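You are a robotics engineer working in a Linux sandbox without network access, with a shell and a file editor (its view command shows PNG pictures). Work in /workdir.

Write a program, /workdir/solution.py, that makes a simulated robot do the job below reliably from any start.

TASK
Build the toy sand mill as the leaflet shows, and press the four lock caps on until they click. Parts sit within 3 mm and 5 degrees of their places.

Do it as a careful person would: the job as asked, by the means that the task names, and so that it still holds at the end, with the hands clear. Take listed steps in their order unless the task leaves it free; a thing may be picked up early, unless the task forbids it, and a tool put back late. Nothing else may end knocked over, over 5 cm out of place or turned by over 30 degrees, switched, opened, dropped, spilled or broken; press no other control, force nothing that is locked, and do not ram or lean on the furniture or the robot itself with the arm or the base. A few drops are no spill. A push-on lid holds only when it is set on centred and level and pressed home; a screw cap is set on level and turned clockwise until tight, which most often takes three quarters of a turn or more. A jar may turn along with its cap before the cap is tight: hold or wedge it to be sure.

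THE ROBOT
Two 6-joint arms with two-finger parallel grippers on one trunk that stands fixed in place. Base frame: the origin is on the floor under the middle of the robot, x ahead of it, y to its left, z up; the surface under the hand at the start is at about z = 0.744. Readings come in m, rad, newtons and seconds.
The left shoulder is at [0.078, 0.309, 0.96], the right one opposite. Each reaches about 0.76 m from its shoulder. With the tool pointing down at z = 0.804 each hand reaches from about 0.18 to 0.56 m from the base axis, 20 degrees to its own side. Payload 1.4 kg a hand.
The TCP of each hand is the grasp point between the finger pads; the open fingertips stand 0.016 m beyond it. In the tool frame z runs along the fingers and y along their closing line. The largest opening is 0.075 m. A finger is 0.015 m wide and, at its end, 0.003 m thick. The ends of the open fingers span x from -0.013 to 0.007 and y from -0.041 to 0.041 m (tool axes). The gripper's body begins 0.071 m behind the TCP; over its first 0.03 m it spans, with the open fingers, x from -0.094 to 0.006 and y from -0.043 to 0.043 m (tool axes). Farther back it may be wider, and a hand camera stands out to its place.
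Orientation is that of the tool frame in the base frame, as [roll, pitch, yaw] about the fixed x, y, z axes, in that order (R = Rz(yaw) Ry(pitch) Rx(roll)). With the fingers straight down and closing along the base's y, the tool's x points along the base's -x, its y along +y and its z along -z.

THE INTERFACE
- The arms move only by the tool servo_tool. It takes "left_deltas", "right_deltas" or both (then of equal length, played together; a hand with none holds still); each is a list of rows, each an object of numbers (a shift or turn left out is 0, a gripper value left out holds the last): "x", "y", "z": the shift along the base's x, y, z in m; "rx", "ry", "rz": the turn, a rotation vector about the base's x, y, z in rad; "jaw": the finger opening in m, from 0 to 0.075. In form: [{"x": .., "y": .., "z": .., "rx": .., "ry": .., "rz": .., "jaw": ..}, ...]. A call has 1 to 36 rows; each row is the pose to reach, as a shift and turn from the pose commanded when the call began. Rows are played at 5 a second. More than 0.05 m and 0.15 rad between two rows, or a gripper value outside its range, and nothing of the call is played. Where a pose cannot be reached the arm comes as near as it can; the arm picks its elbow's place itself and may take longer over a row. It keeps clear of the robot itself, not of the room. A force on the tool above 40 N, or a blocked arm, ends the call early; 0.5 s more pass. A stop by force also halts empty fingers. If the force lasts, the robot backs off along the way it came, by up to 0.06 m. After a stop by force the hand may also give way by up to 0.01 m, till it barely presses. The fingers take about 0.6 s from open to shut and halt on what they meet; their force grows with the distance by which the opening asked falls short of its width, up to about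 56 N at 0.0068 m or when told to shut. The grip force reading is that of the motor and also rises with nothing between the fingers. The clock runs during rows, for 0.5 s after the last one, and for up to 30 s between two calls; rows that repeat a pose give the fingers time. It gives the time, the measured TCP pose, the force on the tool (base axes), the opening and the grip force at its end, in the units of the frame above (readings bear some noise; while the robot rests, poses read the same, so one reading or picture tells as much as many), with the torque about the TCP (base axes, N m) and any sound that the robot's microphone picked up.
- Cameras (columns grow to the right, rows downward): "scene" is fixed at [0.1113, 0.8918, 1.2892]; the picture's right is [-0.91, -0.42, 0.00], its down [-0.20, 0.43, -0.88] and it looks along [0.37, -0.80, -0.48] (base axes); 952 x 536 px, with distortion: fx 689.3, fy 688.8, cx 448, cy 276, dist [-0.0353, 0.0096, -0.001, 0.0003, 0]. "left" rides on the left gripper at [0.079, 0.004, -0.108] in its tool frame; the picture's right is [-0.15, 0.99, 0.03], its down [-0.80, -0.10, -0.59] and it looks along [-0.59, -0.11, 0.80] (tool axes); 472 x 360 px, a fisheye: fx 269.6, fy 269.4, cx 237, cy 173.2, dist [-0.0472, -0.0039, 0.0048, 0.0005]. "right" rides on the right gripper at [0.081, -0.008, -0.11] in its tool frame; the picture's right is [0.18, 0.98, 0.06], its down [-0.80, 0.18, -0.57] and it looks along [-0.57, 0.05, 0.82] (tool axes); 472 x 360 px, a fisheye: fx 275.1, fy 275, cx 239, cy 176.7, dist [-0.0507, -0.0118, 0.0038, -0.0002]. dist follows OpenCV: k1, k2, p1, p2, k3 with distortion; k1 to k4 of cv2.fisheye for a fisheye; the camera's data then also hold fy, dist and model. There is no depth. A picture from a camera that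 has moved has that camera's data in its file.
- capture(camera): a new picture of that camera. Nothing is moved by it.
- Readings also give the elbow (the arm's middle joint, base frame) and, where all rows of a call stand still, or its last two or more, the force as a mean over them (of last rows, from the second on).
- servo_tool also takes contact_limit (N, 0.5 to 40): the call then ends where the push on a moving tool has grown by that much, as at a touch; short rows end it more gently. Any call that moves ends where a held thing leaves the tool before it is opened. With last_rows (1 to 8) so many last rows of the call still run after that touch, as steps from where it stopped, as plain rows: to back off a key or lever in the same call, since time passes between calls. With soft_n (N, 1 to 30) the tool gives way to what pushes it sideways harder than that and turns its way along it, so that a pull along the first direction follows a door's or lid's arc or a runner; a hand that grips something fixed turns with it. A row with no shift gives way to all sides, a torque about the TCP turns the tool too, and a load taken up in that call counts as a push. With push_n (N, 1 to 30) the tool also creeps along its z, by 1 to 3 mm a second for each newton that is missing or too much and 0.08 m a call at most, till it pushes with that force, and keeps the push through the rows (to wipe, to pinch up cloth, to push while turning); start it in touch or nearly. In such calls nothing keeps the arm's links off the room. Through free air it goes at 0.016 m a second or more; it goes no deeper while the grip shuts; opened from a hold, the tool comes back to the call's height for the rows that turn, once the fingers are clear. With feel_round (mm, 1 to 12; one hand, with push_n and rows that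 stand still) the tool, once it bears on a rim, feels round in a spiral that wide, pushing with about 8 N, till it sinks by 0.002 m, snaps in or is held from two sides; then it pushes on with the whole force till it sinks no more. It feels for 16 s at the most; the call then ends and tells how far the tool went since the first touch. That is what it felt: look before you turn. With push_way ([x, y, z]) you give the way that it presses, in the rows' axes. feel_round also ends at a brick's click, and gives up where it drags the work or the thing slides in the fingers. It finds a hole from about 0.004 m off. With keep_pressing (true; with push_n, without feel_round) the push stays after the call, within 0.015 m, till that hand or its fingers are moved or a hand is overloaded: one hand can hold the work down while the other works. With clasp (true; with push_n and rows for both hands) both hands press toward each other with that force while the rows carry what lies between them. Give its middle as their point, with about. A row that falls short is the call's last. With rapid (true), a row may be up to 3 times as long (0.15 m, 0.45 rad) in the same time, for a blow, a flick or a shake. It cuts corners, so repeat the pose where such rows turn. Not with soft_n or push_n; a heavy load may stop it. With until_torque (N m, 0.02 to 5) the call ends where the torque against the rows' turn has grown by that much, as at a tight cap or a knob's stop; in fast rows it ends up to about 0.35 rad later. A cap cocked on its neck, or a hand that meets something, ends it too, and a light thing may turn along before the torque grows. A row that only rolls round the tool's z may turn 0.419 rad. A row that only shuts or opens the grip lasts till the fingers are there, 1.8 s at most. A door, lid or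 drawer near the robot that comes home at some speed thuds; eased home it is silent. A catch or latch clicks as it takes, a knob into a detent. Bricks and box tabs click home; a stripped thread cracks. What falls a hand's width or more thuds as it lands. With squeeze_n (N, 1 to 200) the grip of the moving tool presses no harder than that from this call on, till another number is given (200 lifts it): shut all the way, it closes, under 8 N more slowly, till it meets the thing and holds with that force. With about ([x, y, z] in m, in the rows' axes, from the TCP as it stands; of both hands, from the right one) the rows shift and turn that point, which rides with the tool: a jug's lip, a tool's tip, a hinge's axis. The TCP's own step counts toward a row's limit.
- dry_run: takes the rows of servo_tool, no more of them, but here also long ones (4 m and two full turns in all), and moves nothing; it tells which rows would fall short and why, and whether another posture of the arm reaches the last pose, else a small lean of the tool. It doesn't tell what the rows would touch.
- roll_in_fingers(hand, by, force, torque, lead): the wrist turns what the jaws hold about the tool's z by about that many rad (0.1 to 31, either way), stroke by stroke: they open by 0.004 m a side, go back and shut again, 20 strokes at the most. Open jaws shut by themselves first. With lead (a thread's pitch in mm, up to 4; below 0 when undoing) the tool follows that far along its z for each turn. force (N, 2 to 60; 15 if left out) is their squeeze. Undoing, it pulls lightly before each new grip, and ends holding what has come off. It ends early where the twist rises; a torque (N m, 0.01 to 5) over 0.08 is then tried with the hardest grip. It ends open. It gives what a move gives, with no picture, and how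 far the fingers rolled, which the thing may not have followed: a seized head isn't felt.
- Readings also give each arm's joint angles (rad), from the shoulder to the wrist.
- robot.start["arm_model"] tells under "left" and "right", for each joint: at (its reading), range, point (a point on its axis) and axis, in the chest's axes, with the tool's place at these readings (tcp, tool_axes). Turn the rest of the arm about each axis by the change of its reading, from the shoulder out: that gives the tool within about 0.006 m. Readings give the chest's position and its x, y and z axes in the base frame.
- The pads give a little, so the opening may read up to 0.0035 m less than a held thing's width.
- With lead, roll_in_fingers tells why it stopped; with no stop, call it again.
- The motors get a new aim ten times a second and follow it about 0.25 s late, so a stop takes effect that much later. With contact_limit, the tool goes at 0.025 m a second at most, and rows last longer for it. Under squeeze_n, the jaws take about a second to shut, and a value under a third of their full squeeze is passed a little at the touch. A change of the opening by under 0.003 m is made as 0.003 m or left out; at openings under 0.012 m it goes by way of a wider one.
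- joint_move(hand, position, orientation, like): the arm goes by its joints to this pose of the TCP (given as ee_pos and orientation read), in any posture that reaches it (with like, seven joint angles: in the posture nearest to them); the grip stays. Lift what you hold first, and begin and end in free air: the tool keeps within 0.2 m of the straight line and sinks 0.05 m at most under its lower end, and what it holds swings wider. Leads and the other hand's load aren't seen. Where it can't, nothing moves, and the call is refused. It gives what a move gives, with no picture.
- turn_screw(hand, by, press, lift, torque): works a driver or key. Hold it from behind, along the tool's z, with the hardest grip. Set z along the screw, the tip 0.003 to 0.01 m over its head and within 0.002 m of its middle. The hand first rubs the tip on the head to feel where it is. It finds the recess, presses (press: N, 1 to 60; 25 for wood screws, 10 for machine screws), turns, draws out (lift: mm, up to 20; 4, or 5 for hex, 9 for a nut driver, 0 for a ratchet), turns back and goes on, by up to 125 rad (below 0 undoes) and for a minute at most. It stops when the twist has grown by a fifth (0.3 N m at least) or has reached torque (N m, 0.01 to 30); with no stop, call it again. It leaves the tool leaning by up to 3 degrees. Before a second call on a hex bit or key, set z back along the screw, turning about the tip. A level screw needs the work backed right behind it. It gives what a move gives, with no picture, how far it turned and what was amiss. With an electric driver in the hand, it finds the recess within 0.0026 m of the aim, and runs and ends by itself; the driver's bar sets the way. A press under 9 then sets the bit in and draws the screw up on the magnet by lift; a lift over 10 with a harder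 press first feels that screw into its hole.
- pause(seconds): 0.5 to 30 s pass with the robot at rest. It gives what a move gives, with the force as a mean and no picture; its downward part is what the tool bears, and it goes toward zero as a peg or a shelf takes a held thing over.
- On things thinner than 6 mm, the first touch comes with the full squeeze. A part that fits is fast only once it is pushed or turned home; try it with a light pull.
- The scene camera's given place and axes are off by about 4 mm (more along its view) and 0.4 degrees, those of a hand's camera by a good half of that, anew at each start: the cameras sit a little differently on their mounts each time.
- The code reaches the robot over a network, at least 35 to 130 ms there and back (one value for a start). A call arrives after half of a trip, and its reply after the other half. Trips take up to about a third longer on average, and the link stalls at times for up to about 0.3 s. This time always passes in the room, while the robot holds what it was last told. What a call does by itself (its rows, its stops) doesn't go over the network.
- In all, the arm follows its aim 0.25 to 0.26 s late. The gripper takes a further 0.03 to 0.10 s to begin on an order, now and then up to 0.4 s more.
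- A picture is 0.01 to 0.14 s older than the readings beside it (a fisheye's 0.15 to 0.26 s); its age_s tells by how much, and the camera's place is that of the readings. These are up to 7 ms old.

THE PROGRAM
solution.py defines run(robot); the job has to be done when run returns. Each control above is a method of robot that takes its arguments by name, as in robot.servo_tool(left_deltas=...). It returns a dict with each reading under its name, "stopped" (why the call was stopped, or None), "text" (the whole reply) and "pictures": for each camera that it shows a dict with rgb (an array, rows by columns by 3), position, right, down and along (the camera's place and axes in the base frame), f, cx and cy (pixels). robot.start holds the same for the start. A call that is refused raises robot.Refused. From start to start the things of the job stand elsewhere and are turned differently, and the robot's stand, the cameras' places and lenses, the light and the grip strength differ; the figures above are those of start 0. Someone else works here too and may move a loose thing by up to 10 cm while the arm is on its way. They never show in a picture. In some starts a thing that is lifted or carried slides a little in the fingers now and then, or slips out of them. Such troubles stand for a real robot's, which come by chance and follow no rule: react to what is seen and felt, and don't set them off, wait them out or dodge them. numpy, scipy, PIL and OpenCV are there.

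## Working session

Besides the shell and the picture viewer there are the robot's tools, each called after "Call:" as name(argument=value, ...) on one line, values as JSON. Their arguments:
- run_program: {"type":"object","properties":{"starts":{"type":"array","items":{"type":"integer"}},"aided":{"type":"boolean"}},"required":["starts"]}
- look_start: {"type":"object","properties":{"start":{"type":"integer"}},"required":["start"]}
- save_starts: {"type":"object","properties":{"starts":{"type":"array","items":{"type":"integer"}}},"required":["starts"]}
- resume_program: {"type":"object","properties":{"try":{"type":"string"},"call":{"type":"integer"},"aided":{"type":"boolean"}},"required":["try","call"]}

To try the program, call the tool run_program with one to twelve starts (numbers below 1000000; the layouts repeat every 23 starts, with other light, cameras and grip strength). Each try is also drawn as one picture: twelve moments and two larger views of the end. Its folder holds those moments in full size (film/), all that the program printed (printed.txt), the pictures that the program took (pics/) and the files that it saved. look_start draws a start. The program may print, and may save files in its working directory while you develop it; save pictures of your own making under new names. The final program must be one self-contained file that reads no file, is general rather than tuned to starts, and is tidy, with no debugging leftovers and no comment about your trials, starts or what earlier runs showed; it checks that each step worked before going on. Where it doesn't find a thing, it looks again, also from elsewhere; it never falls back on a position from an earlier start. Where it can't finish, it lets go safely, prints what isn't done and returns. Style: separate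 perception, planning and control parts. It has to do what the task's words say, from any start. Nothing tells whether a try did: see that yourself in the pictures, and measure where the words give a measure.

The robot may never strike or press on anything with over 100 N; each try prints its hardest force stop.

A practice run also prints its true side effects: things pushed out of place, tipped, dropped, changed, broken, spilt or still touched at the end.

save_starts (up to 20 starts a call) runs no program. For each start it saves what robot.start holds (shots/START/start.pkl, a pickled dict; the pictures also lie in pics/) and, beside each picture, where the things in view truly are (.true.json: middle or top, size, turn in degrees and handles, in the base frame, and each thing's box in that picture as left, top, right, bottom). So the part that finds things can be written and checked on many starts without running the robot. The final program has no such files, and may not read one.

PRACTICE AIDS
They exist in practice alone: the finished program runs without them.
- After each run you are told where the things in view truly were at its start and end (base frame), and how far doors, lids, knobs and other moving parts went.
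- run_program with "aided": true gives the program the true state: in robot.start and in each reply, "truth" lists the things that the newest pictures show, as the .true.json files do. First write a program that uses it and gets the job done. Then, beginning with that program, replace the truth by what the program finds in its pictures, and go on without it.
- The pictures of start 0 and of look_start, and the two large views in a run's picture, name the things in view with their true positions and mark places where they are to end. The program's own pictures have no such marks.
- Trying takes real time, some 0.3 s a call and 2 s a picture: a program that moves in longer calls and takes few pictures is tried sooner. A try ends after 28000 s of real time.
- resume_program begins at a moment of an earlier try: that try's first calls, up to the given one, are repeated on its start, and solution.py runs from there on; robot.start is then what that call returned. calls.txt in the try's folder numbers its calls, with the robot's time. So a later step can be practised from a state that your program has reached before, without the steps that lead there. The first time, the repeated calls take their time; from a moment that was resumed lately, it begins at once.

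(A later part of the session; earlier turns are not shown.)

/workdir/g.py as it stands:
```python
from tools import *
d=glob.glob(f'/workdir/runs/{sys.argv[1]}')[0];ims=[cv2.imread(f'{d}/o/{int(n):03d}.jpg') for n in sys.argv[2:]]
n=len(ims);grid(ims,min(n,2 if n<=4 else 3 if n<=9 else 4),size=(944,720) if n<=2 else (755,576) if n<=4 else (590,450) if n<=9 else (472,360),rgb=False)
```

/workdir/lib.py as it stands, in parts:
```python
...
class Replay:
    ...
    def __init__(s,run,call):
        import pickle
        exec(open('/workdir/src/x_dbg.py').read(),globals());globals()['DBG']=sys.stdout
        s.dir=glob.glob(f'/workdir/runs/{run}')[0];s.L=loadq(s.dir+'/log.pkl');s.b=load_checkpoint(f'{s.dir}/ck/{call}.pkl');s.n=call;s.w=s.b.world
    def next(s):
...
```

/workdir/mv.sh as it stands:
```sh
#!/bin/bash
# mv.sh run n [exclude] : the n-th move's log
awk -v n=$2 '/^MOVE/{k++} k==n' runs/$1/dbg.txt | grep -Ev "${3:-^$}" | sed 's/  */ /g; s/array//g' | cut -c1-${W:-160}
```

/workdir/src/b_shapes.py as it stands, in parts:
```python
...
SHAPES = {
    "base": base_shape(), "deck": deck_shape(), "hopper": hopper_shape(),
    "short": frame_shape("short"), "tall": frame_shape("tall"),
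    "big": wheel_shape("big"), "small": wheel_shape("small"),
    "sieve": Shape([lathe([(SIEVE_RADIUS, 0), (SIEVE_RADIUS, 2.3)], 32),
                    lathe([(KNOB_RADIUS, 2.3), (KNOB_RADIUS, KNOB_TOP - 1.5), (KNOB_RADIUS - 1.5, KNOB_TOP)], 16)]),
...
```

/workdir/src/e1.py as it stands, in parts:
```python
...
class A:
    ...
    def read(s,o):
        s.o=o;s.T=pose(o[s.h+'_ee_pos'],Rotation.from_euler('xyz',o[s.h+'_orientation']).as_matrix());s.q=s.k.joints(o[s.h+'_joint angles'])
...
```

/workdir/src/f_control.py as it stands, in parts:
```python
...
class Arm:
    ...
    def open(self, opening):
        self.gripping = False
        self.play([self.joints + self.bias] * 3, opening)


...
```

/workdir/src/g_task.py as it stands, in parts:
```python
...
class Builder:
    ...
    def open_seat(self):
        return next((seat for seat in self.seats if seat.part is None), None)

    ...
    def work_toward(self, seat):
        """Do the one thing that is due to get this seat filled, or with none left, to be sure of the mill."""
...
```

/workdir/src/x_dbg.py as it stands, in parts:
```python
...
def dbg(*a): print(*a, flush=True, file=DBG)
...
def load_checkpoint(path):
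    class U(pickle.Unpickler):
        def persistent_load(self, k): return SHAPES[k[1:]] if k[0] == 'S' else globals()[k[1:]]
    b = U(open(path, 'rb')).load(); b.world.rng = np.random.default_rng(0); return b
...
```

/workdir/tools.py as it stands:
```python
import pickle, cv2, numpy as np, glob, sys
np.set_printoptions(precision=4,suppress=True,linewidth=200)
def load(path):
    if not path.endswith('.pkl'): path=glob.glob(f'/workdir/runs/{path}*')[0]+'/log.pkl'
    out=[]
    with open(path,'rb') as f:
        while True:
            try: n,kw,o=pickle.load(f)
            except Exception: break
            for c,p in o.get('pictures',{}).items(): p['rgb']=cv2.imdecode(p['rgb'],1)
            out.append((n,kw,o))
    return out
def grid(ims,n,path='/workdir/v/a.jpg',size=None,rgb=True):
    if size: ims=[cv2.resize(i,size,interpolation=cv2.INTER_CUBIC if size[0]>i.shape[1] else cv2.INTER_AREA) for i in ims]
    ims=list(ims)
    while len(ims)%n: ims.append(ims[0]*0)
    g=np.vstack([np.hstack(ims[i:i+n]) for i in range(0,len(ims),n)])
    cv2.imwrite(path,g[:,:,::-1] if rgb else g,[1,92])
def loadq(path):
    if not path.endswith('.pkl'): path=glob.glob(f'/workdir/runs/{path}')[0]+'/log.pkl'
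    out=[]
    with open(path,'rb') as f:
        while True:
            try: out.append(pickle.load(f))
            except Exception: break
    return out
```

```bash
cd /workdir && sed -n '/^class Part/,/^class Finder/p' src/d_world.py
```

```text
class Part:
    """A part of the kit. Its holder is None on the table, a hand's name, or the part that it sits on.
    Its mishaps are the tool poses at which handling it went wrong. It is faint once it has been overlooked."""

    def __init__(self, kind, node):
        self.kind, self.node, self.shape = kind, node, SHAPES[kind]
        self.holder, self.known, self.built = None, False, kind == "base"
        self.mishaps, self.votes, self.faint = {hand: [] for hand in HANDS}, 0, False

    def play(self):
        """How far it may have moved unnoticed."""
        if self.holder in HANDS:
            return np.array([0.0015, 0.0005, 0.0015, 0.02, 0.04, 0.02])
        if self.holder is None:
            lean = 0.04 if self.kind in WHEELS else 0.002
            return np.array([0.002, 0.002, 0.0001, lean, lean, 0.03])
        return np.array([0.0006, 0.0006, 0.001, 0.012, 0.3 if self.kind in WHEELS else 0.012, 0.012])


class Silhouette:
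    """A grid of a picture's rays around a part, each with how much its colour speaks for or against the part."""

    def __init__(self, world, picture, part, margin, count):
        camera, things = world.view(picture)
        others = [body for thing, body in zip(things, world.bodies(things)) if thing[0] is not part]
        self.kind, self.eye, self.scale, self.count = part.kind, inverse(camera), world.scale, count
        centre = apply(self.eye, world.middle(part))
        self.steps = np.linspace(-1, 1, count) * (part.shape.radius + margin) / np.linalg.norm(centre)
        self.facing = pose(turn=turning(centre, EZ))
        rays = unit(box(self.steps, self.steps, [1])) @ self.facing[:3, :3]
        pixels = picture.project(rays)
        gain = likeness(chroma(picture.sample(pixels[None])[0]), PAINT[part.kind], picture.table) - 0.5
        which, depth = first_hits(others, rays)
        explained = np.array([PAINT.get(body[0]) == PAINT[part.kind] for body in others] + [False])[which]
        self.rays, self.depth = rays, np.where(picture.inside(pixels), depth, 0)
        self.gain = np.where(explained, np.minimum(gain, 0), gain)

    def gains(self, T):
        """Those of the rays on which the part would show at this pose."""
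        return self.gain[first_hits([(self.kind, self.eye @ T, self.scale)], self.rays)[1] < self.depth]

    def votes(self, points):
        """The gains of the rays through points in the room, or zero where these don't show."""
        points = apply(self.facing @ self.eye, points)
        cells = (points[:, :2] / np.maximum(points[:, 2:], 1e-3) - self.steps[0]) / (self.steps[1] - self.steps[0])
        within = np.clip(cells, 0, self.count - 1)
        index = np.rint(within).astype(int) @ [self.count, 1]
        return self.gain[index] * (within == cells).all(1) * (np.linalg.norm(points, axis=1) < self.depth[index])


class World:
    SIZE = 220
    BLUR = {"yellow": 0.3, "orange": 0.25, "dark": 0.5}

    def __init__(self, start):
        self.x, self.P, self.used = np.zeros(self.SIZE), np.zeros((self.SIZE, self.SIZE)), 0
        self.rng = np.random.default_rng(0)
        self.table = Node(self, pose([0, 0, 0.742]), [0, 0, 0.008, 0, 0, 0])
        self.size_index = self.allot([0.025])[0]
        self.swell = dict(zip(("scene",) + HANDS, self.allot([0.15] * 3)))
        self.x[list(self.swell.values())] = -0.18
        stated = {name: Picture(name, data, {}).stated for name, data in start["pictures"].items()}
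        self.scene_camera = Node(self, stated["scene"], [0.005] * 3 + [0.008] * 3)
        self.arms = {h: ArmModel(self, Kinematics(h, start), inverse(read_pose(start, h)) @ stated[h]) for h in HANDS}
        self.parts = [Part(kind, Node(self, np.eye(4), [0] * 6)) for kind, count in KIT.items() for _ in range(count)]
        self.base, self.hopper, self.sieve = (part for part in self.parts if part.kind in ("base", "hopper", "sieve"))
        for arm in self.arms.values():
            arm.anchor(arm.kin.joints(start))
        self.postures, self.tints, self.first_doubt = {}, {name: [] for name in stated}, self.P.copy()

    def allot(self, sigmas):
        index = np.arange(self.used, self.used + len(sigmas))
        self.P[index, index] = np.square(sigmas)
        self.used += len(sigmas)
        return index

    @property
    def scale(self):
        return 1 + self.x[self.size_index]

    @property
    def table_height(self):
        return self.table.guess().T[2, 3]

    def known(self):
        return [part for part in self.parts if part.known and (part.holder is not self.base or self.base.known)]

    def held(self, hand):
        return next((part for part in self.known() if part.holder == hand), None)

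    def frame(self, holder, cache=None):
        cache = {} if cache is None else cache
        if holder not in cache:
            if holder is None:
                cache[holder] = self.table.guess()
            elif holder in HANDS:
                cache[holder] = self.arms[holder].tool(*self.postures[holder][:2])
            else:
                cache[holder] = self.frame(holder.holder, cache) @ holder.node.guess()
        return cache[holder]

    def where(self, thing):
        """Pose of a part or of a hand's tool."""
        return self.frame(thing).T

    def middle(self, part):
        return apply(self.where(part), part.shape.centre * self.scale)

    def scene(self):
        return [(part, self.where(part)) for part in self.known()]

    def attach(self, part, holder, T, doubt=1.0, pivot=None):
        """From now on the part rides on this holder, at about this pose in the room."""
        local = inverse(self.where(holder)) @ (unrolled(part.kind, T) if holder is None else T)
        part.holder, part.known, part.votes = holder, True, 0
        part.node.reset(local, part.play() * doubt, pivot)

    def resting(self, part, T):
        """This pose, lowered or raised until the part touches the table."""
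        return shifted(T, EZ * (self.table_height - apply(T, part.shape.corners * self.scale)[:, 2].min()))

    def lay(self, part, T, doubt=2.0):
        """Take the part to rest on the table, turned like this pose."""
        free = 8 if part.kind in WHEELS or T[2, 2] < 0.95 else 1
        self.attach(part, None, self.resting(part, T), np.array([doubt, doubt, free, min(free, 3), min(free, 3), doubt]))

    def discover(self, part, T):
        """Take in a lost part's pose, turned as near to its last one as its symmetry allows. It may be propped up."""
        T = min(T @ symmetries(part.kind), key=lambda twin: apart(twin, self.where(part)))
        if apart(self.resting(part, T), T) < 0.001 and np.abs(LEANS[part.kind] - lean_of(part.kind, T)).min() < 0.001:
            self.lay(part, T)
        else:
            self.attach(part, None, T, 2.0)
            part.node.loosen([0, 0, 0.002, 0.06, 0.06, 0])

    def suppose(self, part, T):
        """The part is to be looked for near this pose."""
        self.attach(part, None, T)
        part.known = False

    def lose(self, part):
        """The part is somewhere on the table, likely near the spot under its last place."""
        self.suppose(part, self.resting(part, pose(self.where(part)[:3, 3])))

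    def advance(self, postures):
        """Take in new readings."""
        for hand, posture in postures.items():
            self.arms[hand].drift(posture.joints, np.abs(posture.joints - self.postures.get(hand, posture).joints))
        self.postures = dict(postures)

    def view(self, picture):
        """The camera's pose, and each body's owner, kind and pose in the camera."""
        cache = {}
        if picture.name == "scene":
            camera = self.scene_camera.guess()
        else:
            camera = self.frame(picture.name, cache) @ self.arms[picture.name].mount.guess()
        eye = camera.inverse()
        things = [(part, part.kind, eye @ self.frame(part, cache)) for part in self.known()]
        for hand, posture in self.postures.items():
            tool = eye @ self.frame(hand, cache)
            things += [(hand, "finger+", tool @ pose(EY * posture.gap / 2)),
                       (hand, "finger-", tool @ pose(-EY * posture.gap / 2)), (None, "palm", tool)]
            if hand != picture.name:
                things.append((None, "bracket", tool))
                things += [(None, kind, eye @ T) for kind, T in self.arms[hand].kin.limbs(posture.joints)]
        return camera.T, things + [(None, "beam", eye)]

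    def bodies(self, things):
        return [(kind, guess.T, self.scale if kind in KIT else 1.0) for _, kind, guess in things]

    def learn_table(self, picture):
        """Each camera's idea of the table's colour comes from around the base."""
        tint = picture.table_tint(self.where(self.base)[:3, 3]) if self.base.known else None
        tints = self.tints[picture.name]
        if tint is not None:
            tints.append(tint)
        picture.table = np.median(tints or [USUAL_TABLE], 0)

    def observe(self, picture, watched=()):
        """Fit the state to a picture. Where most of a hand's picture doesn't match, the arm's model is doubted first."""
        self.advance(picture.postures)
        picture.camera = self.view(picture)[0]
        self.learn_table(picture)
        x, P = self.x.copy(), self.P
        fitted = self.fit(picture, [])
        if picture.name in HANDS and landmarks(picture)[0] < 0.45:
            x, P = self.realigned(picture, x, P)
            self.x, self.P = x.copy(), P
            fitted = self.fit(picture, [])
        self.seek_odd_parts(picture, watched, x, P, fitted)
        if self.sieve_is_nested():
            self.match_sieve(picture)

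    def realigned(self, picture, x, P):
        """This state with the hand's camera set free and moved, if that makes several things match; else as it is."""
        wander = self.arms[picture.name].wander
        self.x, self.P = x.copy(), P.copy()
        self.P[wander, wander] += ArmModel.ASTRAY ** 2
        for _ in range(2):
            self.fit(picture, [])
        share, count = landmarks(picture)
        if share < 0.65 or count < 2:
            return x, P
        x[wander] = self.x[wander]
        return x, self.P

    def seek_odd_parts(self, picture, watched, x, P, fitted):
        """Parts that don't match a fit from this state are sought in widening circles, and then left out.
        Whether a part has moved in a hand is for that hand's camera to tell."""
        afar = [part for part in self.parts if part.holder in HANDS and part.holder != picture.name]
        (posterior, misfits), strikes, ignored = fitted, collections.Counter(), []
        for _ in range(4):
            odd = [part for part, misfit in misfits.items() if part not in ignored
                   and (misfit > 22 or ((part in watched or strikes[part]) and shown([picture], part) is False))]
            if not odd:
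                break
            strikes.update({part: 3 if part in afar else 1 for part in odd})
            self.x, self.P = x.copy(), P.copy()
            for part, count in strikes.items():
                part.node.loosen(part.play() * (0, 1, 3.5, 0)[count])
            ignored = [part for part in strikes if strikes[part] == 3]
            posterior, misfits = self.fit(picture, ignored)
        self.P = posterior
        for part in ignored:
            picture.matches[part] = (picture.matches.get(part, (0,))[0] * (part not in afar), 0.0)

    def fit(self, picture, ignored):
        """An iterated filter update on the edges. Gives the new covariance and each part's misfit."""
        prior, limit = self.x.copy(), None
        posterior, misfits = self.P, {}
        for _ in range(9):
            things = self.view(picture)[1]
            bodies = self.bodies(things)
            outline = self.telling_edges(picture, things)
            if not len(outline.body):
                break
            reach, shift = self.reach(picture, outline, things), 0.0
            if limit is None:
                limit = min(reach.max(), 18.0)
                sure = np.percentile(np.append(reach[outline.body < len(self.known())], 50), 20)
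                if sure > 14:
                    shift = outline.common_shift(picture, bodies, min(1.5 * sure, 65))
            reach = np.clip(reach, 2.5, max(limit, 2.5))
            outline.seek(picture, bodies, reach)
            for again, allowance in enumerate((2 * shift, 0.0)):
                things = self.view(picture)[1] if again else things
                H, g, misfits = self.normal_equations(picture, outline, things, reach + allowance, ignored)
                posterior = np.linalg.solve(np.eye(self.SIZE) + self.P @ H, self.P)
                self.x = prior - posterior @ (g + H @ (prior - self.x))
            if limit <= 2.5:
                break
            limit /= 1.7
        picture.camera = self.view(picture)[0]
        return (posterior + posterior.T) / 2, misfits

    def sieve_is_nested(self):
        """Whether the sieve is in or just over the mill's hopper, where its edges are mixed up with the rim's."""
        return ({self.sieve, self.hopper} <= set(self.known()) and self.hopper.holder is self.base
                and np.linalg.norm((self.where(self.sieve) - self.where(self.hopper))[:3, 3]) < (HOPPER_HEIGHT + 10) * MM)

    def match_sieve(self, picture):
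        """In the hopper the sieve is matched by its silhouette. Once it is let go, the hands' pictures vote on how
        it rests."""
        sieve, silhouette = self.sieve, Silhouette(self, picture, self.sieve, 0.006, 100)
        if sieve.holder is self.base and picture.name in HANDS:
            rests = [self.where(self.hopper) @ pose(T[:3, 3] * self.scale, T[:3, :3]) for T in SIEVE_RESTS]
            votes = sieve.votes + np.array([silhouette.gains(T).sum() for T in rests])
            self.attach(sieve, self.base, rests[votes.argmax()])
            sieve.votes = votes
            dbg("      votes", votes[7:].max() - votes[:7].max())  # dev
        gains = silhouette.gains(self.where(sieve))
        picture.matches[sieve] = len(gains) // 30, min(2 * (gains > 0).sum() / max(len(gains), 1), 1.0)

    def telling_edges(self, picture, things):
        """The outlines of the parts and of the camera's own empty fingers, but for those that mislead: inside the
        filled hopper, on the sieve's knob in the fingers' shade, and on its glossy disc when seen edge on."""
        nested = self.sieve_is_nested()
        outline = Outline(picture, self.bodies(things), [
            index for index, (owner, kind, _) in enumerate(things)
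            if kind in KIT or (owner == picture.name and not self.postures[owner].gripping)])
        for index, (owner, _, guess) in enumerate(things):
            others, radius, height = outline.body != index, np.hypot(*outline.local.T[:2]), outline.local[:, 2]
            if owner is self.sieve:
                glare = abs(unit(inverse(guess.T)[:3, 3])[2]) < (0.1 if picture.name in HANDS else 0.4)
                outline.keep(others | ~(nested | np.where(height > 0.003, owner.holder in HANDS, glare)))
            elif owner is self.hopper and nested:
                outline.keep(others | (radius > (HOPPER_RADIUS - 1) * MM) | (height < 2 * SPOUT_HEIGHT * MM))
        return outline

    def reach(self, picture, outline, things):
        """How far from each outline point its edge may lie, in pixels."""
        reach = np.zeros(len(outline.body))
        across = (picture.rays(outline.pixel + outline.normal) - unit(outline.point)) * picture.focal[0] ** 2
        across /= np.linalg.norm(outline.point, axis=1, keepdims=True)
        slopes = np.c_[across, np.cross(outline.point, across)]
        for index in np.unique(outline.body):
            own, twist = outline.body == index, things[index][2].slopes
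            variance = ((slopes[own] @ (twist @ self.P @ twist.T)) * slopes[own]).sum(1)
            reach[own] = 2.5 + 2.5 * np.sqrt(np.abs(variance))
        return reach

    def normal_equations(self, picture, outline, things, reach, ignored):
        H, g, misfits = np.zeros_like(self.P), np.zeros_like(self.x), {}
        swell = self.swell[picture.name]
        picture.matches = {}
        for index in np.unique(outline.body):
            owner, kind, guess = things[index]
            is_part = kind in KIT
            residual, slopes, weight, matched = outline.equations(index, guess.T, self.scale if is_part else 1.0,
                                                                  self.x[swell], reach[outline.body == index] / 4)
            share = matched.mean()
            h, pull = slopes.T * weight @ slopes, slopes.T @ (weight * residual)
            damping = np.linalg.inv(np.eye(8) + h @ self.shared_error(picture, kind, guess.T))
            h, pull = damping @ h, damping @ pull
            chain = np.vstack([guess.slopes, np.zeros((2, self.SIZE))])
            chain[6, self.size_index] = chain[7, swell] = is_part
            trusted = share > 0.4 and len(residual) >= 6 and owner not in ignored
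            if is_part:
                own = chain[:, owner.node.index] * owner.play()
                misfits[owner] = trusted * (pull @ own) @ np.linalg.solve(own.T @ h @ own + np.eye(6), pull @ own)
                picture.matches[owner] = (len(residual), share)
            if trusted:
                H += chain.T @ h @ chain
                g += chain.T @ pull
        return H, g, misfits

    def shared_error(self, picture, kind, T):
        """Covariance of the error that all edges of one body have in common."""
        shape = SHAPES[kind]
        centre = apply(T, shape.centre)
        pixels = self.BLUR.get(PAINT.get(kind, "dark"), 0.15)
        shift = math.hypot(pixels * np.linalg.norm(centre) / picture.focal[0], 0.00007)
        about = np.eye(8)
        about[:6, :6] = adjoint(pose(centre))
        return about * np.square([shift] * 3 + [shift / shape.radius] * 3 + [0.001, pixels]) @ about.T

    def replay(self, pictures, doubt):
        """Estimate everything anew from these pictures, beginning at the present best guess."""
        now = self.postures
        self.P = self.first_doubt * doubt
        for part in self.known():
            self.lay(part, self.where(part))
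        for picture in pictures:
            self.observe(picture)
        self.advance(now)


# ======================================================================================
# Perception: finding parts on the table
# ======================================================================================

Match = collections.namedtuple("Match", "grade share T")


class Finder:
```

```bash
cd /workdir && cat > t95.py <<'EOF'
import glob,re,collections,sys,numpy as np
D=collections.defaultdict(list)
for d in sorted(sum((glob.glob(f'runs/{a}*') for a in ('021','022','023')),[])):
    cur=None
    for l in open(d+'/dbg.txt'):
        w=l.split()
        if l.startswith('MOVE'):
            cur=dict(run=d[5:],kind=w[1],hand=w[2],act=w[7],pre=None,s=[],held=False,n=0,reg=0,call=w[w.index('call')+1]);D[w[1]].append(cur)
        elif cur is None: continue
        elif l.startswith('   gap'): cur['held']=True
        elif l.startswith('   in ['): cur['n']+=1
        elif 'regain' in l and w[1]==cur['kind']: cur['reg']+=1
        elif l.startswith(('   RESULT',)): cur['s']=cur['s'][:-1];cur['held']=False
        elif l.startswith('SETBACK'): cur['held']=False
        elif w and w[0]=='pic' and cur['held'] and w[2]==cur['hand'] and len(w)>4 and w[3]==cur['kind']:
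            c,s=w[4].split('/');cur['s'].append((int(w[1]),float(s)))
for k,L in D.items():
    L=[c for c in L if c['act']=='fit' and len(c['s'])>1]
    m=[min(s for _,s in c['s'][1:]) for c in L]
    print(k,len(L),np.percentile(m,[0,5,10,25,50]).round(2),'at pick',np.percentile([c['s'][0][1] for c in L],[0,5,10,25,50]).round(2))
    for c,x in zip(L,m):
        if x<0.78 and k!='sieve' or c['reg']: print('    ',c['run'],c['call'],'tries',c['n'],'reg',c['reg'],'pic',c['s'][0][0],[s for _,s in c['s']][:8])
EOF
python3 t95.py; cat src/x_dbg.py
```

```text
np.set_printoptions(precision=1, suppress=True, linewidth=200)
def dbg(*a): print(*a, flush=True, file=DBG)
def dbg_picture(rig, pic, watched):
    w = rig.world; now = w.postures; w.postures = pic.postures; cam, th = w.view(pic); w.postures = now
    B = [(kd, inverse(pic.camera) @ cam @ T if kd in KIT else T, s) for kd, T, s in w.bodies(th)]
    ol = Outline(pic, B, range(len(B))); k = 2; im = cv2.resize(pic.rgb, None, fx=k, fy=k, interpolation=cv2.INTER_CUBIC)
    for p in ol.pixel: cv2.circle(im, tuple(((p + .5) * k * 16 - 8).astype(int).tolist()), 12, (0, 255, 255), -1, cv2.LINE_AA, 4)
    rig.npic = getattr(rig, 'npic', 0) + 1; os.makedirs('o', exist_ok=True)
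    if pic.name == 'scene' and watched:
        im = cv2.getRectSubPix(im, (944, 720), tuple(map(float, 2 * pic.locate(w.where(watched[0])[None, :3, 3])[0])))
    cv2.imwrite('o/%03d.jpg' % rig.npic, im[:, :, ::-1], [1, 85])
    dbg('      pic', rig.npic, pic.name, ' '.join('%s %d/%.2f' % (p.kind, *pic.matches.get(p, (0, 0))) for p in dict.fromkeys(watched)))
def dbg_move(b, m):
    t = b.world.where(m.part) @ m.hold.T
    dbg('MOVE', m.part.kind, m.hand, 'tilt %.0f' % np.degrees(np.arctan2(-t[2, 0], -t[2, 2])), 'width %.0f' % (m.hold.width * 1000), m.action, 'cost %.1f' % m.cost, b.world.where(m.part)[:3, 3] * 1000, '->', m.goal[:3, 3] * 1000, 'call', b.rig.robot.n - 1, 'wall %.0f cpu %.0f' % (time.time() - b.rig.robot.t0, time.process_time()))
def dbg_truth(b, part):
    th = b.rig.robot.out.get('truth')
    if not th: return
    base = [t for t in th if t['name'] == 'mill base']; c = b.world.where(part)[:3, 3]
    own = sorted((t for t in th if t['name'] == NAMES[part.kind]), key=lambda t: np.linalg.norm(t['centre'][:2] - c[:2]))
    if base and own:
        B = pose(base[0]['centre'][:2] + [base[0]['foot_top_z'][0]], rot(EZ * np.radians(base[0]['yaw']))); t = own[0]
        dbg('   TRUTH', apply(inverse(B), t['centre']) * 1000 / b.world.scale, 'z', (np.array(t['foot_top_z']) - B[2, 3]) * 1000 / b.world.scale, 'yaw', wrap(t['yaw'] - base[0]['yaw'], 180), 'tilt', t['tilt'], 'base', base[0]['centre'], base[0]['yaw'])
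def dbg_checkpoint(b):
    r = b.rig.robot; b.rig.robot = None; os.makedirs('ck', exist_ok=True)
    class P(pickle.Pickler):
        def persistent_id(self, o):
            if isinstance(o, Shape): return 'S' + [k for k, v in SHAPES.items() if v is o][0]
            if isinstance(o, type) and globals().get(o.__name__) is o: return 'C' + o.__name__
    with open('ck/%d.pkl' % (r.n - 1), 'wb') as f: P(f).dump(b)
    b.rig.robot = r
def load_checkpoint(path):
    class U(pickle.Unpickler):
        def persistent_load(self, k): return SHAPES[k[1:]] if k[0] == 'S' else globals()[k[1:]]
    b = U(open(path, 'rb')).load(); b.world.rng = np.random.default_rng(0); return b
def dbg_true(b, part):
    own = sorted((t for t in b.rig.robot.out.get('truth') or [] if t['name'] == NAMES[part.kind]), key=lambda t: np.linalg.norm(t['centre'] - b.world.middle(part)))
    return [(t['centre'], t['tilt']) for t in own[:1]]Traceback (most recent call last):
  File "/workdir/t95.py", line 20, in <module>
    print(k,len(L),np.percentile(m,[0,5,10,25,50]).round(2),'at pick',np.percentile([c['s'][0][1] for c in L],[0,5,10,25,50]).round(2))
                   ~~~~~~~~~~~~~^^^^^^^^^^^^^^^^^^
    return _quantile_unchecked(
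        a, q, axis, out, overwrite_input, method, keepdims, weights)
    return _ureduce(a,
                    func=_quantile_ureduce_func,
    ...<5 lines>...
                    overwrite_input=overwrite_input,
                    method=method)
    r = func(a, **kwargs)
    result = _quantile(arr,
                       quantiles=q,
    ...<2 lines>...
                       out=out,
                       weights=wgt)
    slices_having_nans = np.isnan(arr[-1, ...])
                                  ~~~^^^^^^^^^
IndexError: index -1 is out of bounds for axis 0 with size 0
```

```bash
cd /workdir && sed -i "s/    m=\[min(s for/    if not L: continue\n    m=[min(s for/" t95.py && python3 t95.py
```

```text
short 56 [0.8  0.88 0.89 0.92 0.96] at pick [0.86 0.89 0.91 0.94 0.96]
big 27 [0.8  0.85 0.85 0.91 0.94] at pick [0.89 0.89 0.91 0.93 0.94]
tall 56 [0.6  0.8  0.84 0.89 0.93] at pick [0.87 0.88 0.89 0.91 0.94]
     023_start150 116 tries 1 reg 0 pic 57 [0.88, 0.6, 0.65, 0.67, 0.69, 0.7, 0.73]
small 28 [0.83 0.84 0.88 0.93 0.94] at pick [0.88 0.94 0.95 0.95 0.96]
deck 30 [0.56 0.69 0.72 0.76 0.78] at pick [0.58 0.81 0.84 0.88 0.92]
     021_start120 220 tries 1 reg 0 pic 92 [0.88, 0.74, 0.76]
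     021_start131 309 tries 1 reg 0 pic 117 [0.96, 0.77, 0.84, 0.85]
     021_start133 206 tries 1 reg 0 pic 87 [0.98, 0.77, 0.82, 0.81, 0.81]
     021_start134 216 tries 1 reg 0 pic 97 [0.9, 0.72, 0.76]
     021_start135 190 tries 1 reg 0 pic 80 [0.87, 0.69, 0.68]
     022_start140 184 tries 1 reg 0 pic 83 [0.91, 0.77, 0.79]
     022_start142 216 tries 1 reg 0 pic 98 [0.96, 0.56, 0.76]
     023_start143 214 tries 1 reg 0 pic 92 [0.94, 0.76, 0.8]
     023_start145 168 tries 6 reg 0 pic 76 [0.9, 0.7, 0.82, 0.86, 0.88, 0.9, 0.84, 0.9]
     023_start147 190 tries 1 reg 0 pic 84 [0.58, 0.77, 0.78]
     023_start151 172 tries 1 reg 0 pic 78 [0.92, 0.76, 0.79]
     023_start152 182 tries 1 reg 0 pic 84 [0.81, 0.73, 0.75]
cap 112 [0.7  0.81 0.88 0.92 0.96] at pick [0.71 0.89 0.96 1.   1.  ]
     023_start150 358 tries 1 reg 0 pic 145 [1.0, 0.76, 0.77]
     023_start150 385 tries 1 reg 0 pic 155 [0.77, 0.7, 0.88, 0.82, 0.84, 0.76]
hopper 27 [0.69 0.73 0.75 0.78 0.81] at pick [0.77 0.87 0.89 0.92 0.93]
     021_start132 350 tries 1 reg 0 pic 146 [0.94, 0.81, 0.79, 0.69]
     021_start135 355 tries 1 reg 0 pic 146 [0.96, 0.79, 0.76, 0.81]
     022_start138 460 tries 1 reg 0 pic 183 [0.92, 0.87, 0.8, 0.75, 0.84]
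     023_start148 423 tries 1 reg 0 pic 172 [0.96, 0.75, 0.73, 0.92]
     023_start149 373 tries 1 reg 0 pic 155 [0.93, 0.78, 0.79, 0.74]
sieve 28 [0.85 0.89 0.94 0.95 0.98] at pick [0.81 0.94 0.99 1.   1.  ]
```

```bash
cd /workdir && ./mv.sh 023_start150 3 settle; ./mv.sh 023_start150 11 settle; ./mv.sh 023_start150 12 settle; ./mv.sh 023_start150 13 settle;  python3 g.py 023_start150 145 147 149 155 157 159
```

```text
MOVE big right tilt 30 width 33 fit cost 1.7 [ 601.6 -207.4 776.9] -> [380.6 70.7 796.8] call 70 wall 191 cpu 17
 regain big
 pic 34 right big 175/0.00
SETBACK the big paddle wheel isn't where it was
 looking for big [ 601.6 -207.3 777. ] 0.13
 pic 35 right big 134/0.97
 pic 36 scene big 2/1.00
 pic 37 right big 123/0.91
 pic 38 scene big 71/0.90
 examined big True [ 513. -224.7 776.7] lean 0 []
 looking for big [ 513. -224.7 776.7] 0.09840568008178022
 pic 39 right big 114/0.93
 pic 40 scene big 35/0.98
 pic 41 right big 116/0.96
 pic 42 scene big 63/0.90
 examined big True [ 513.1 -224.3 777.2] lean 0 []
MOVE cap right tilt 20 width 19 fit cost 0.5 [ 445. -217.8 744.5] -> [355. 26.7 905.2] call 358 wall 913 cpu 51
 pic 143 right cap 35/1.00
 pic 144 right cap 42/0.97
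 seen [ 0.1 2. -1.4 0.2 -0.4 8.2]
 gap 17.5 of 18.7
 pic 145 right cap 30/1.00
 pic 146 scene cap 0/0.00
 in hand [ -0.2 -0. -0.7 0.5 -17.7 1.7] gap 17.5
 pic 147 right cap 29/0.76 base 48/0.99 tall 62/0.93
 pic 148 scene cap 0/0.00 base 35/1.00 tall 11/0.99
 pic 149 right cap 29/0.77 base 55/0.99 tall 69/0.89
 pic 150 scene cap 0/0.00 base 35/1.00 tall 8/1.00
 seen [-0.6 -0.3 -0.4 -7. 13.2 -0.6]
 in [-0. 0.1 -2.7 8. 0.2 5.5] [-1. -2.1 0.2]
 push 6 [ 0.9 1. -0.6 11.6 -2.6 4.3] [-0.1 0.7 5.3]
 push 14 [ 1.1 0.7 -0.4 11.4 -1.8 3.5] [-0.4 -0.9 5.1]
 !! 381 ['heard: snap']
 push 22 [ 1.4 0.7 1. 14.3 -3.1 2.4] [-1.5 -1.1 5.6]
 pic 151 right cap 35/1.00 base 49/1.00 tall 46/0.85
 pic 152 scene cap 4/1.00 base 32/1.00 tall 8/1.00
 RESULT [ -76.3 -19.5 -0.2 10. 0.3 -261.8] [0.4 0.4 0.6]
MOVE cap right tilt 30 width 19 fit cost 1.4 [549.3 12.5 744.7] -> [430.4 45.6 905. ] call 385 wall 991 cpu 54
 pic 153 right cap 36/1.00
 pic 154 right cap 42/0.88
 seen [ 0.5 0. -0.3 -1.2 0.1 4.8]
 gap 17.5 of 18.7
 pic 155 right cap 26/0.77
 pic 156 scene cap 0/0.00
 in hand [-2. -0.2 -1. 5.3 -6.6 -2.6] gap 17.5
 pic 157 right cap 26/0.70 base 0/0.00 tall 15/0.93
 pic 158 scene cap 0/0.00 base 37/1.00 tall 0/0.00
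 pic 159 right cap 26/0.88 base 0/0.00 tall 9/0.67
 pic 160 scene cap 0/0.00 base 35/1.00 tall 0/0.00
 seen [ -0.3 -1.1 -0.7 10.1 18.6 -22.4]
 pic 161 right cap 26/0.82 base 0/0.00 tall 10/0.80
 pic 162 scene cap 0/0.00 base 35/1.00 tall 0/0.00
 seen [ -0.6 0.3 0.2 26.7 28.1 -47.1]
 pic 163 right cap 26/0.84 base 0/0.00 tall 9/0.56
 pic 164 scene cap 0/0.00 base 35/1.00 tall 0/0.00
 seen [ -0.6 -0.3 0.3 21.9 33.4 -35.6]
 pic 165 right cap 26/0.76 base 10/0.90 tall 10/0.60
 pic 166 scene cap 0/0.00 base 36/1.00 tall 0/0.00
 seen [ 0. -0.4 -0.9 -1.6 11.1 -70.4]
 in [ -0.1 -0.9 -6.1 -7.2 1.6 -18.4] [-3.1 -2.8 2.4]
 push 6 [ 0.2 -1.4 -1.3 -4.5 -2.2 -20.2] [-0.1 -1.2 4. ]
 !! 418 ['heard: snap']
 push 14 [ 0.1 -0.6 0.5 0.4 -2.2 -17.9] [-1.4 -1.4 5.1]
 pic 167 right cap 36/1.00 base 0/0.00 tall 0/0.00
 pic 168 scene cap 0/0.00 base 38/1.00 tall 0/0.00
 RESULT [ 76. 19.1 0.1 -0.4 -6.1 520.7] [0.5 0. 0.4]
MOVE cap right tilt 20 width 19 fit cost 1.3 [ 304. -243.3 744.8] -> [337.3 95.4 905.2] call 422 wall 1074 cpu 58
 pic 169 right cap 35/1.00
 pic 170 right cap 42/0.99
 seen [ 0.1 0.4 -1.8 -0.6 6.4 0.7]
 gap 17.5 of 18.7
 pic 171 right cap 29/0.83
 pic 172 scene cap 0/0.00
 in hand [ 0.5 -0.2 -0.3 2.7 -18.1 -0.3] gap 17.5
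 pic 173 right cap 29/0.93 base 24/1.00 tall 48/0.88
 pic 174 scene cap 0/0.00 base 27/1.00 tall 8/1.00
 pic 175 right cap 29/0.92 base 30/0.97 tall 48/0.80
 pic 176 scene cap 0/0.00 base 26/1.00 tall 7/1.00
 seen [ 0.4 -0.1 -0.1 -5. 2.5 0.9]
 in [-0.3 -0.8 -6.3 1.6 1.4 -5.5] [-1.4 -1.3 2.1]
 !! 440 ['heard: snap']
 push 6 [ 1. 0.8 0.3 13.7 -8.3 -5.6] [-2.2 -2. 0.7]
 pic 177 right cap 35/1.00 base 22/1.00 tall 30/1.00
 pic 178 scene cap 3/1.00 base 28/1.00 tall 9/1.00
 RESULT [ -0.2 -1.1 -0.1 3.1 0.5 1047.1] [0.6 0.2 0.2]
```

View /workdir/v/a.jpg

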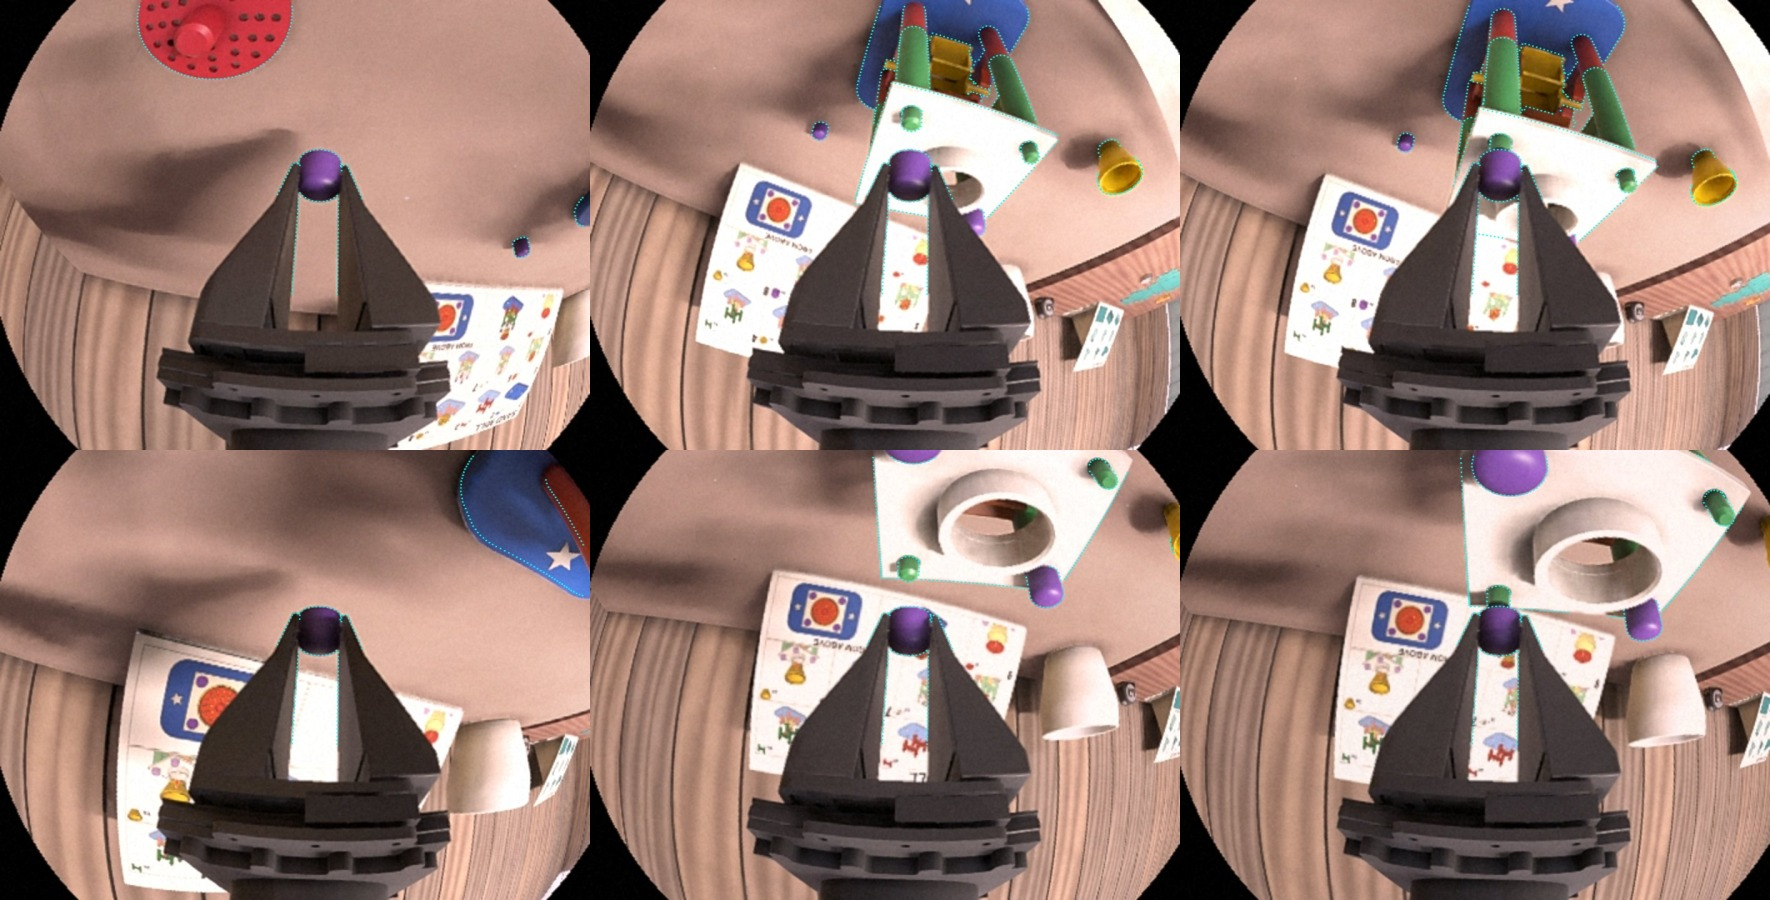

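```bash
cd /workdir && mkdir -p hs && cat > t96.py <<'EOF'
# saves the state before the first look over the seat, for each fit of logged runs
from lib import *
import lib
exec(open('/workdir/src/x_dbg.py').read(),lib.__dict__)
for n in ('dbg','dbg_picture','dbg_move','dbg_truth','dbg_checkpoint','dbg_true'): setattr(lib,n,lambda *a:None)
class Stop(Exception): pass
class Fake:
    Refused=KeyError
    def __init__(s,L,n): s.L,s.n=L,n
    def __getattr__(s,name):
        def f(**kw):
            s.n+=1;n,k,o=s.L[s.n]
            if n!=name: raise Stop('diverged')
            return dict(o,pictures={c:dict(p,rgb=cv2.imdecode(p['rgb'],1)) for c,p in o['pictures'].items()})
        return f
class P(pickle.Pickler):
    def persistent_id(self, o):
        if isinstance(o, Shape): return 'S' + [k for k, v in SHAPES.items() if v is o][0]
        if isinstance(o, type) and lib.__dict__.get(o.__name__) is o: return 'C' + o.__name__
real=lib.track
for d in sorted(sum((glob.glob(f'runs/{a}') for a in sys.argv[1:]),[])):
    L=loadq(d+'/log.pkl')
    for l in open(d+'/dbg.txt'):
        w=l.split()
        if not l.startswith('MOVE') or w[7]!='fit': continue
        call=int(w[w.index('call')+1]);b=lib.load_checkpoint(f'{d}/ck/{call}.pkl');b.rig.robot=Fake(L,call)
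        def tr(world,pictures,parts):
            if len(parts)>1:
                P(open(f'hs/{w[1]}_{d[5:].replace("_start","_")}_{call}.pkl','wb')).dump((world,pictures,parts));raise Stop('ok')
            return real(world,pictures,parts)
        lib.track=tr
        try: b.work_toward(b.open_seat());r='end'
        except (Stop,Setback) as e: r=str(e)
        if r!='ok': print(d,call,w[1],r,flush=True)
EOF
(timeout 550 python3 t96.py '023_start14[3-5]' 023_start150 > o1 2>&1 &); timeout 550 python3 t96.py '023_start14[679]' 023_start152 > o2 2>&1; sleep 20; cat o1 o2; ls hs | wc -l; du -sh hs
```

```text
runs/023_start143 263 cap the lock cap isn't where it was
runs/023_start150 70 big the big paddle wheel isn't where it was
runs/023_start146 206 small the small paddle wheel has moved
runs/023_start147 320 hopper the sand hopper has moved
107
290M	hs
```

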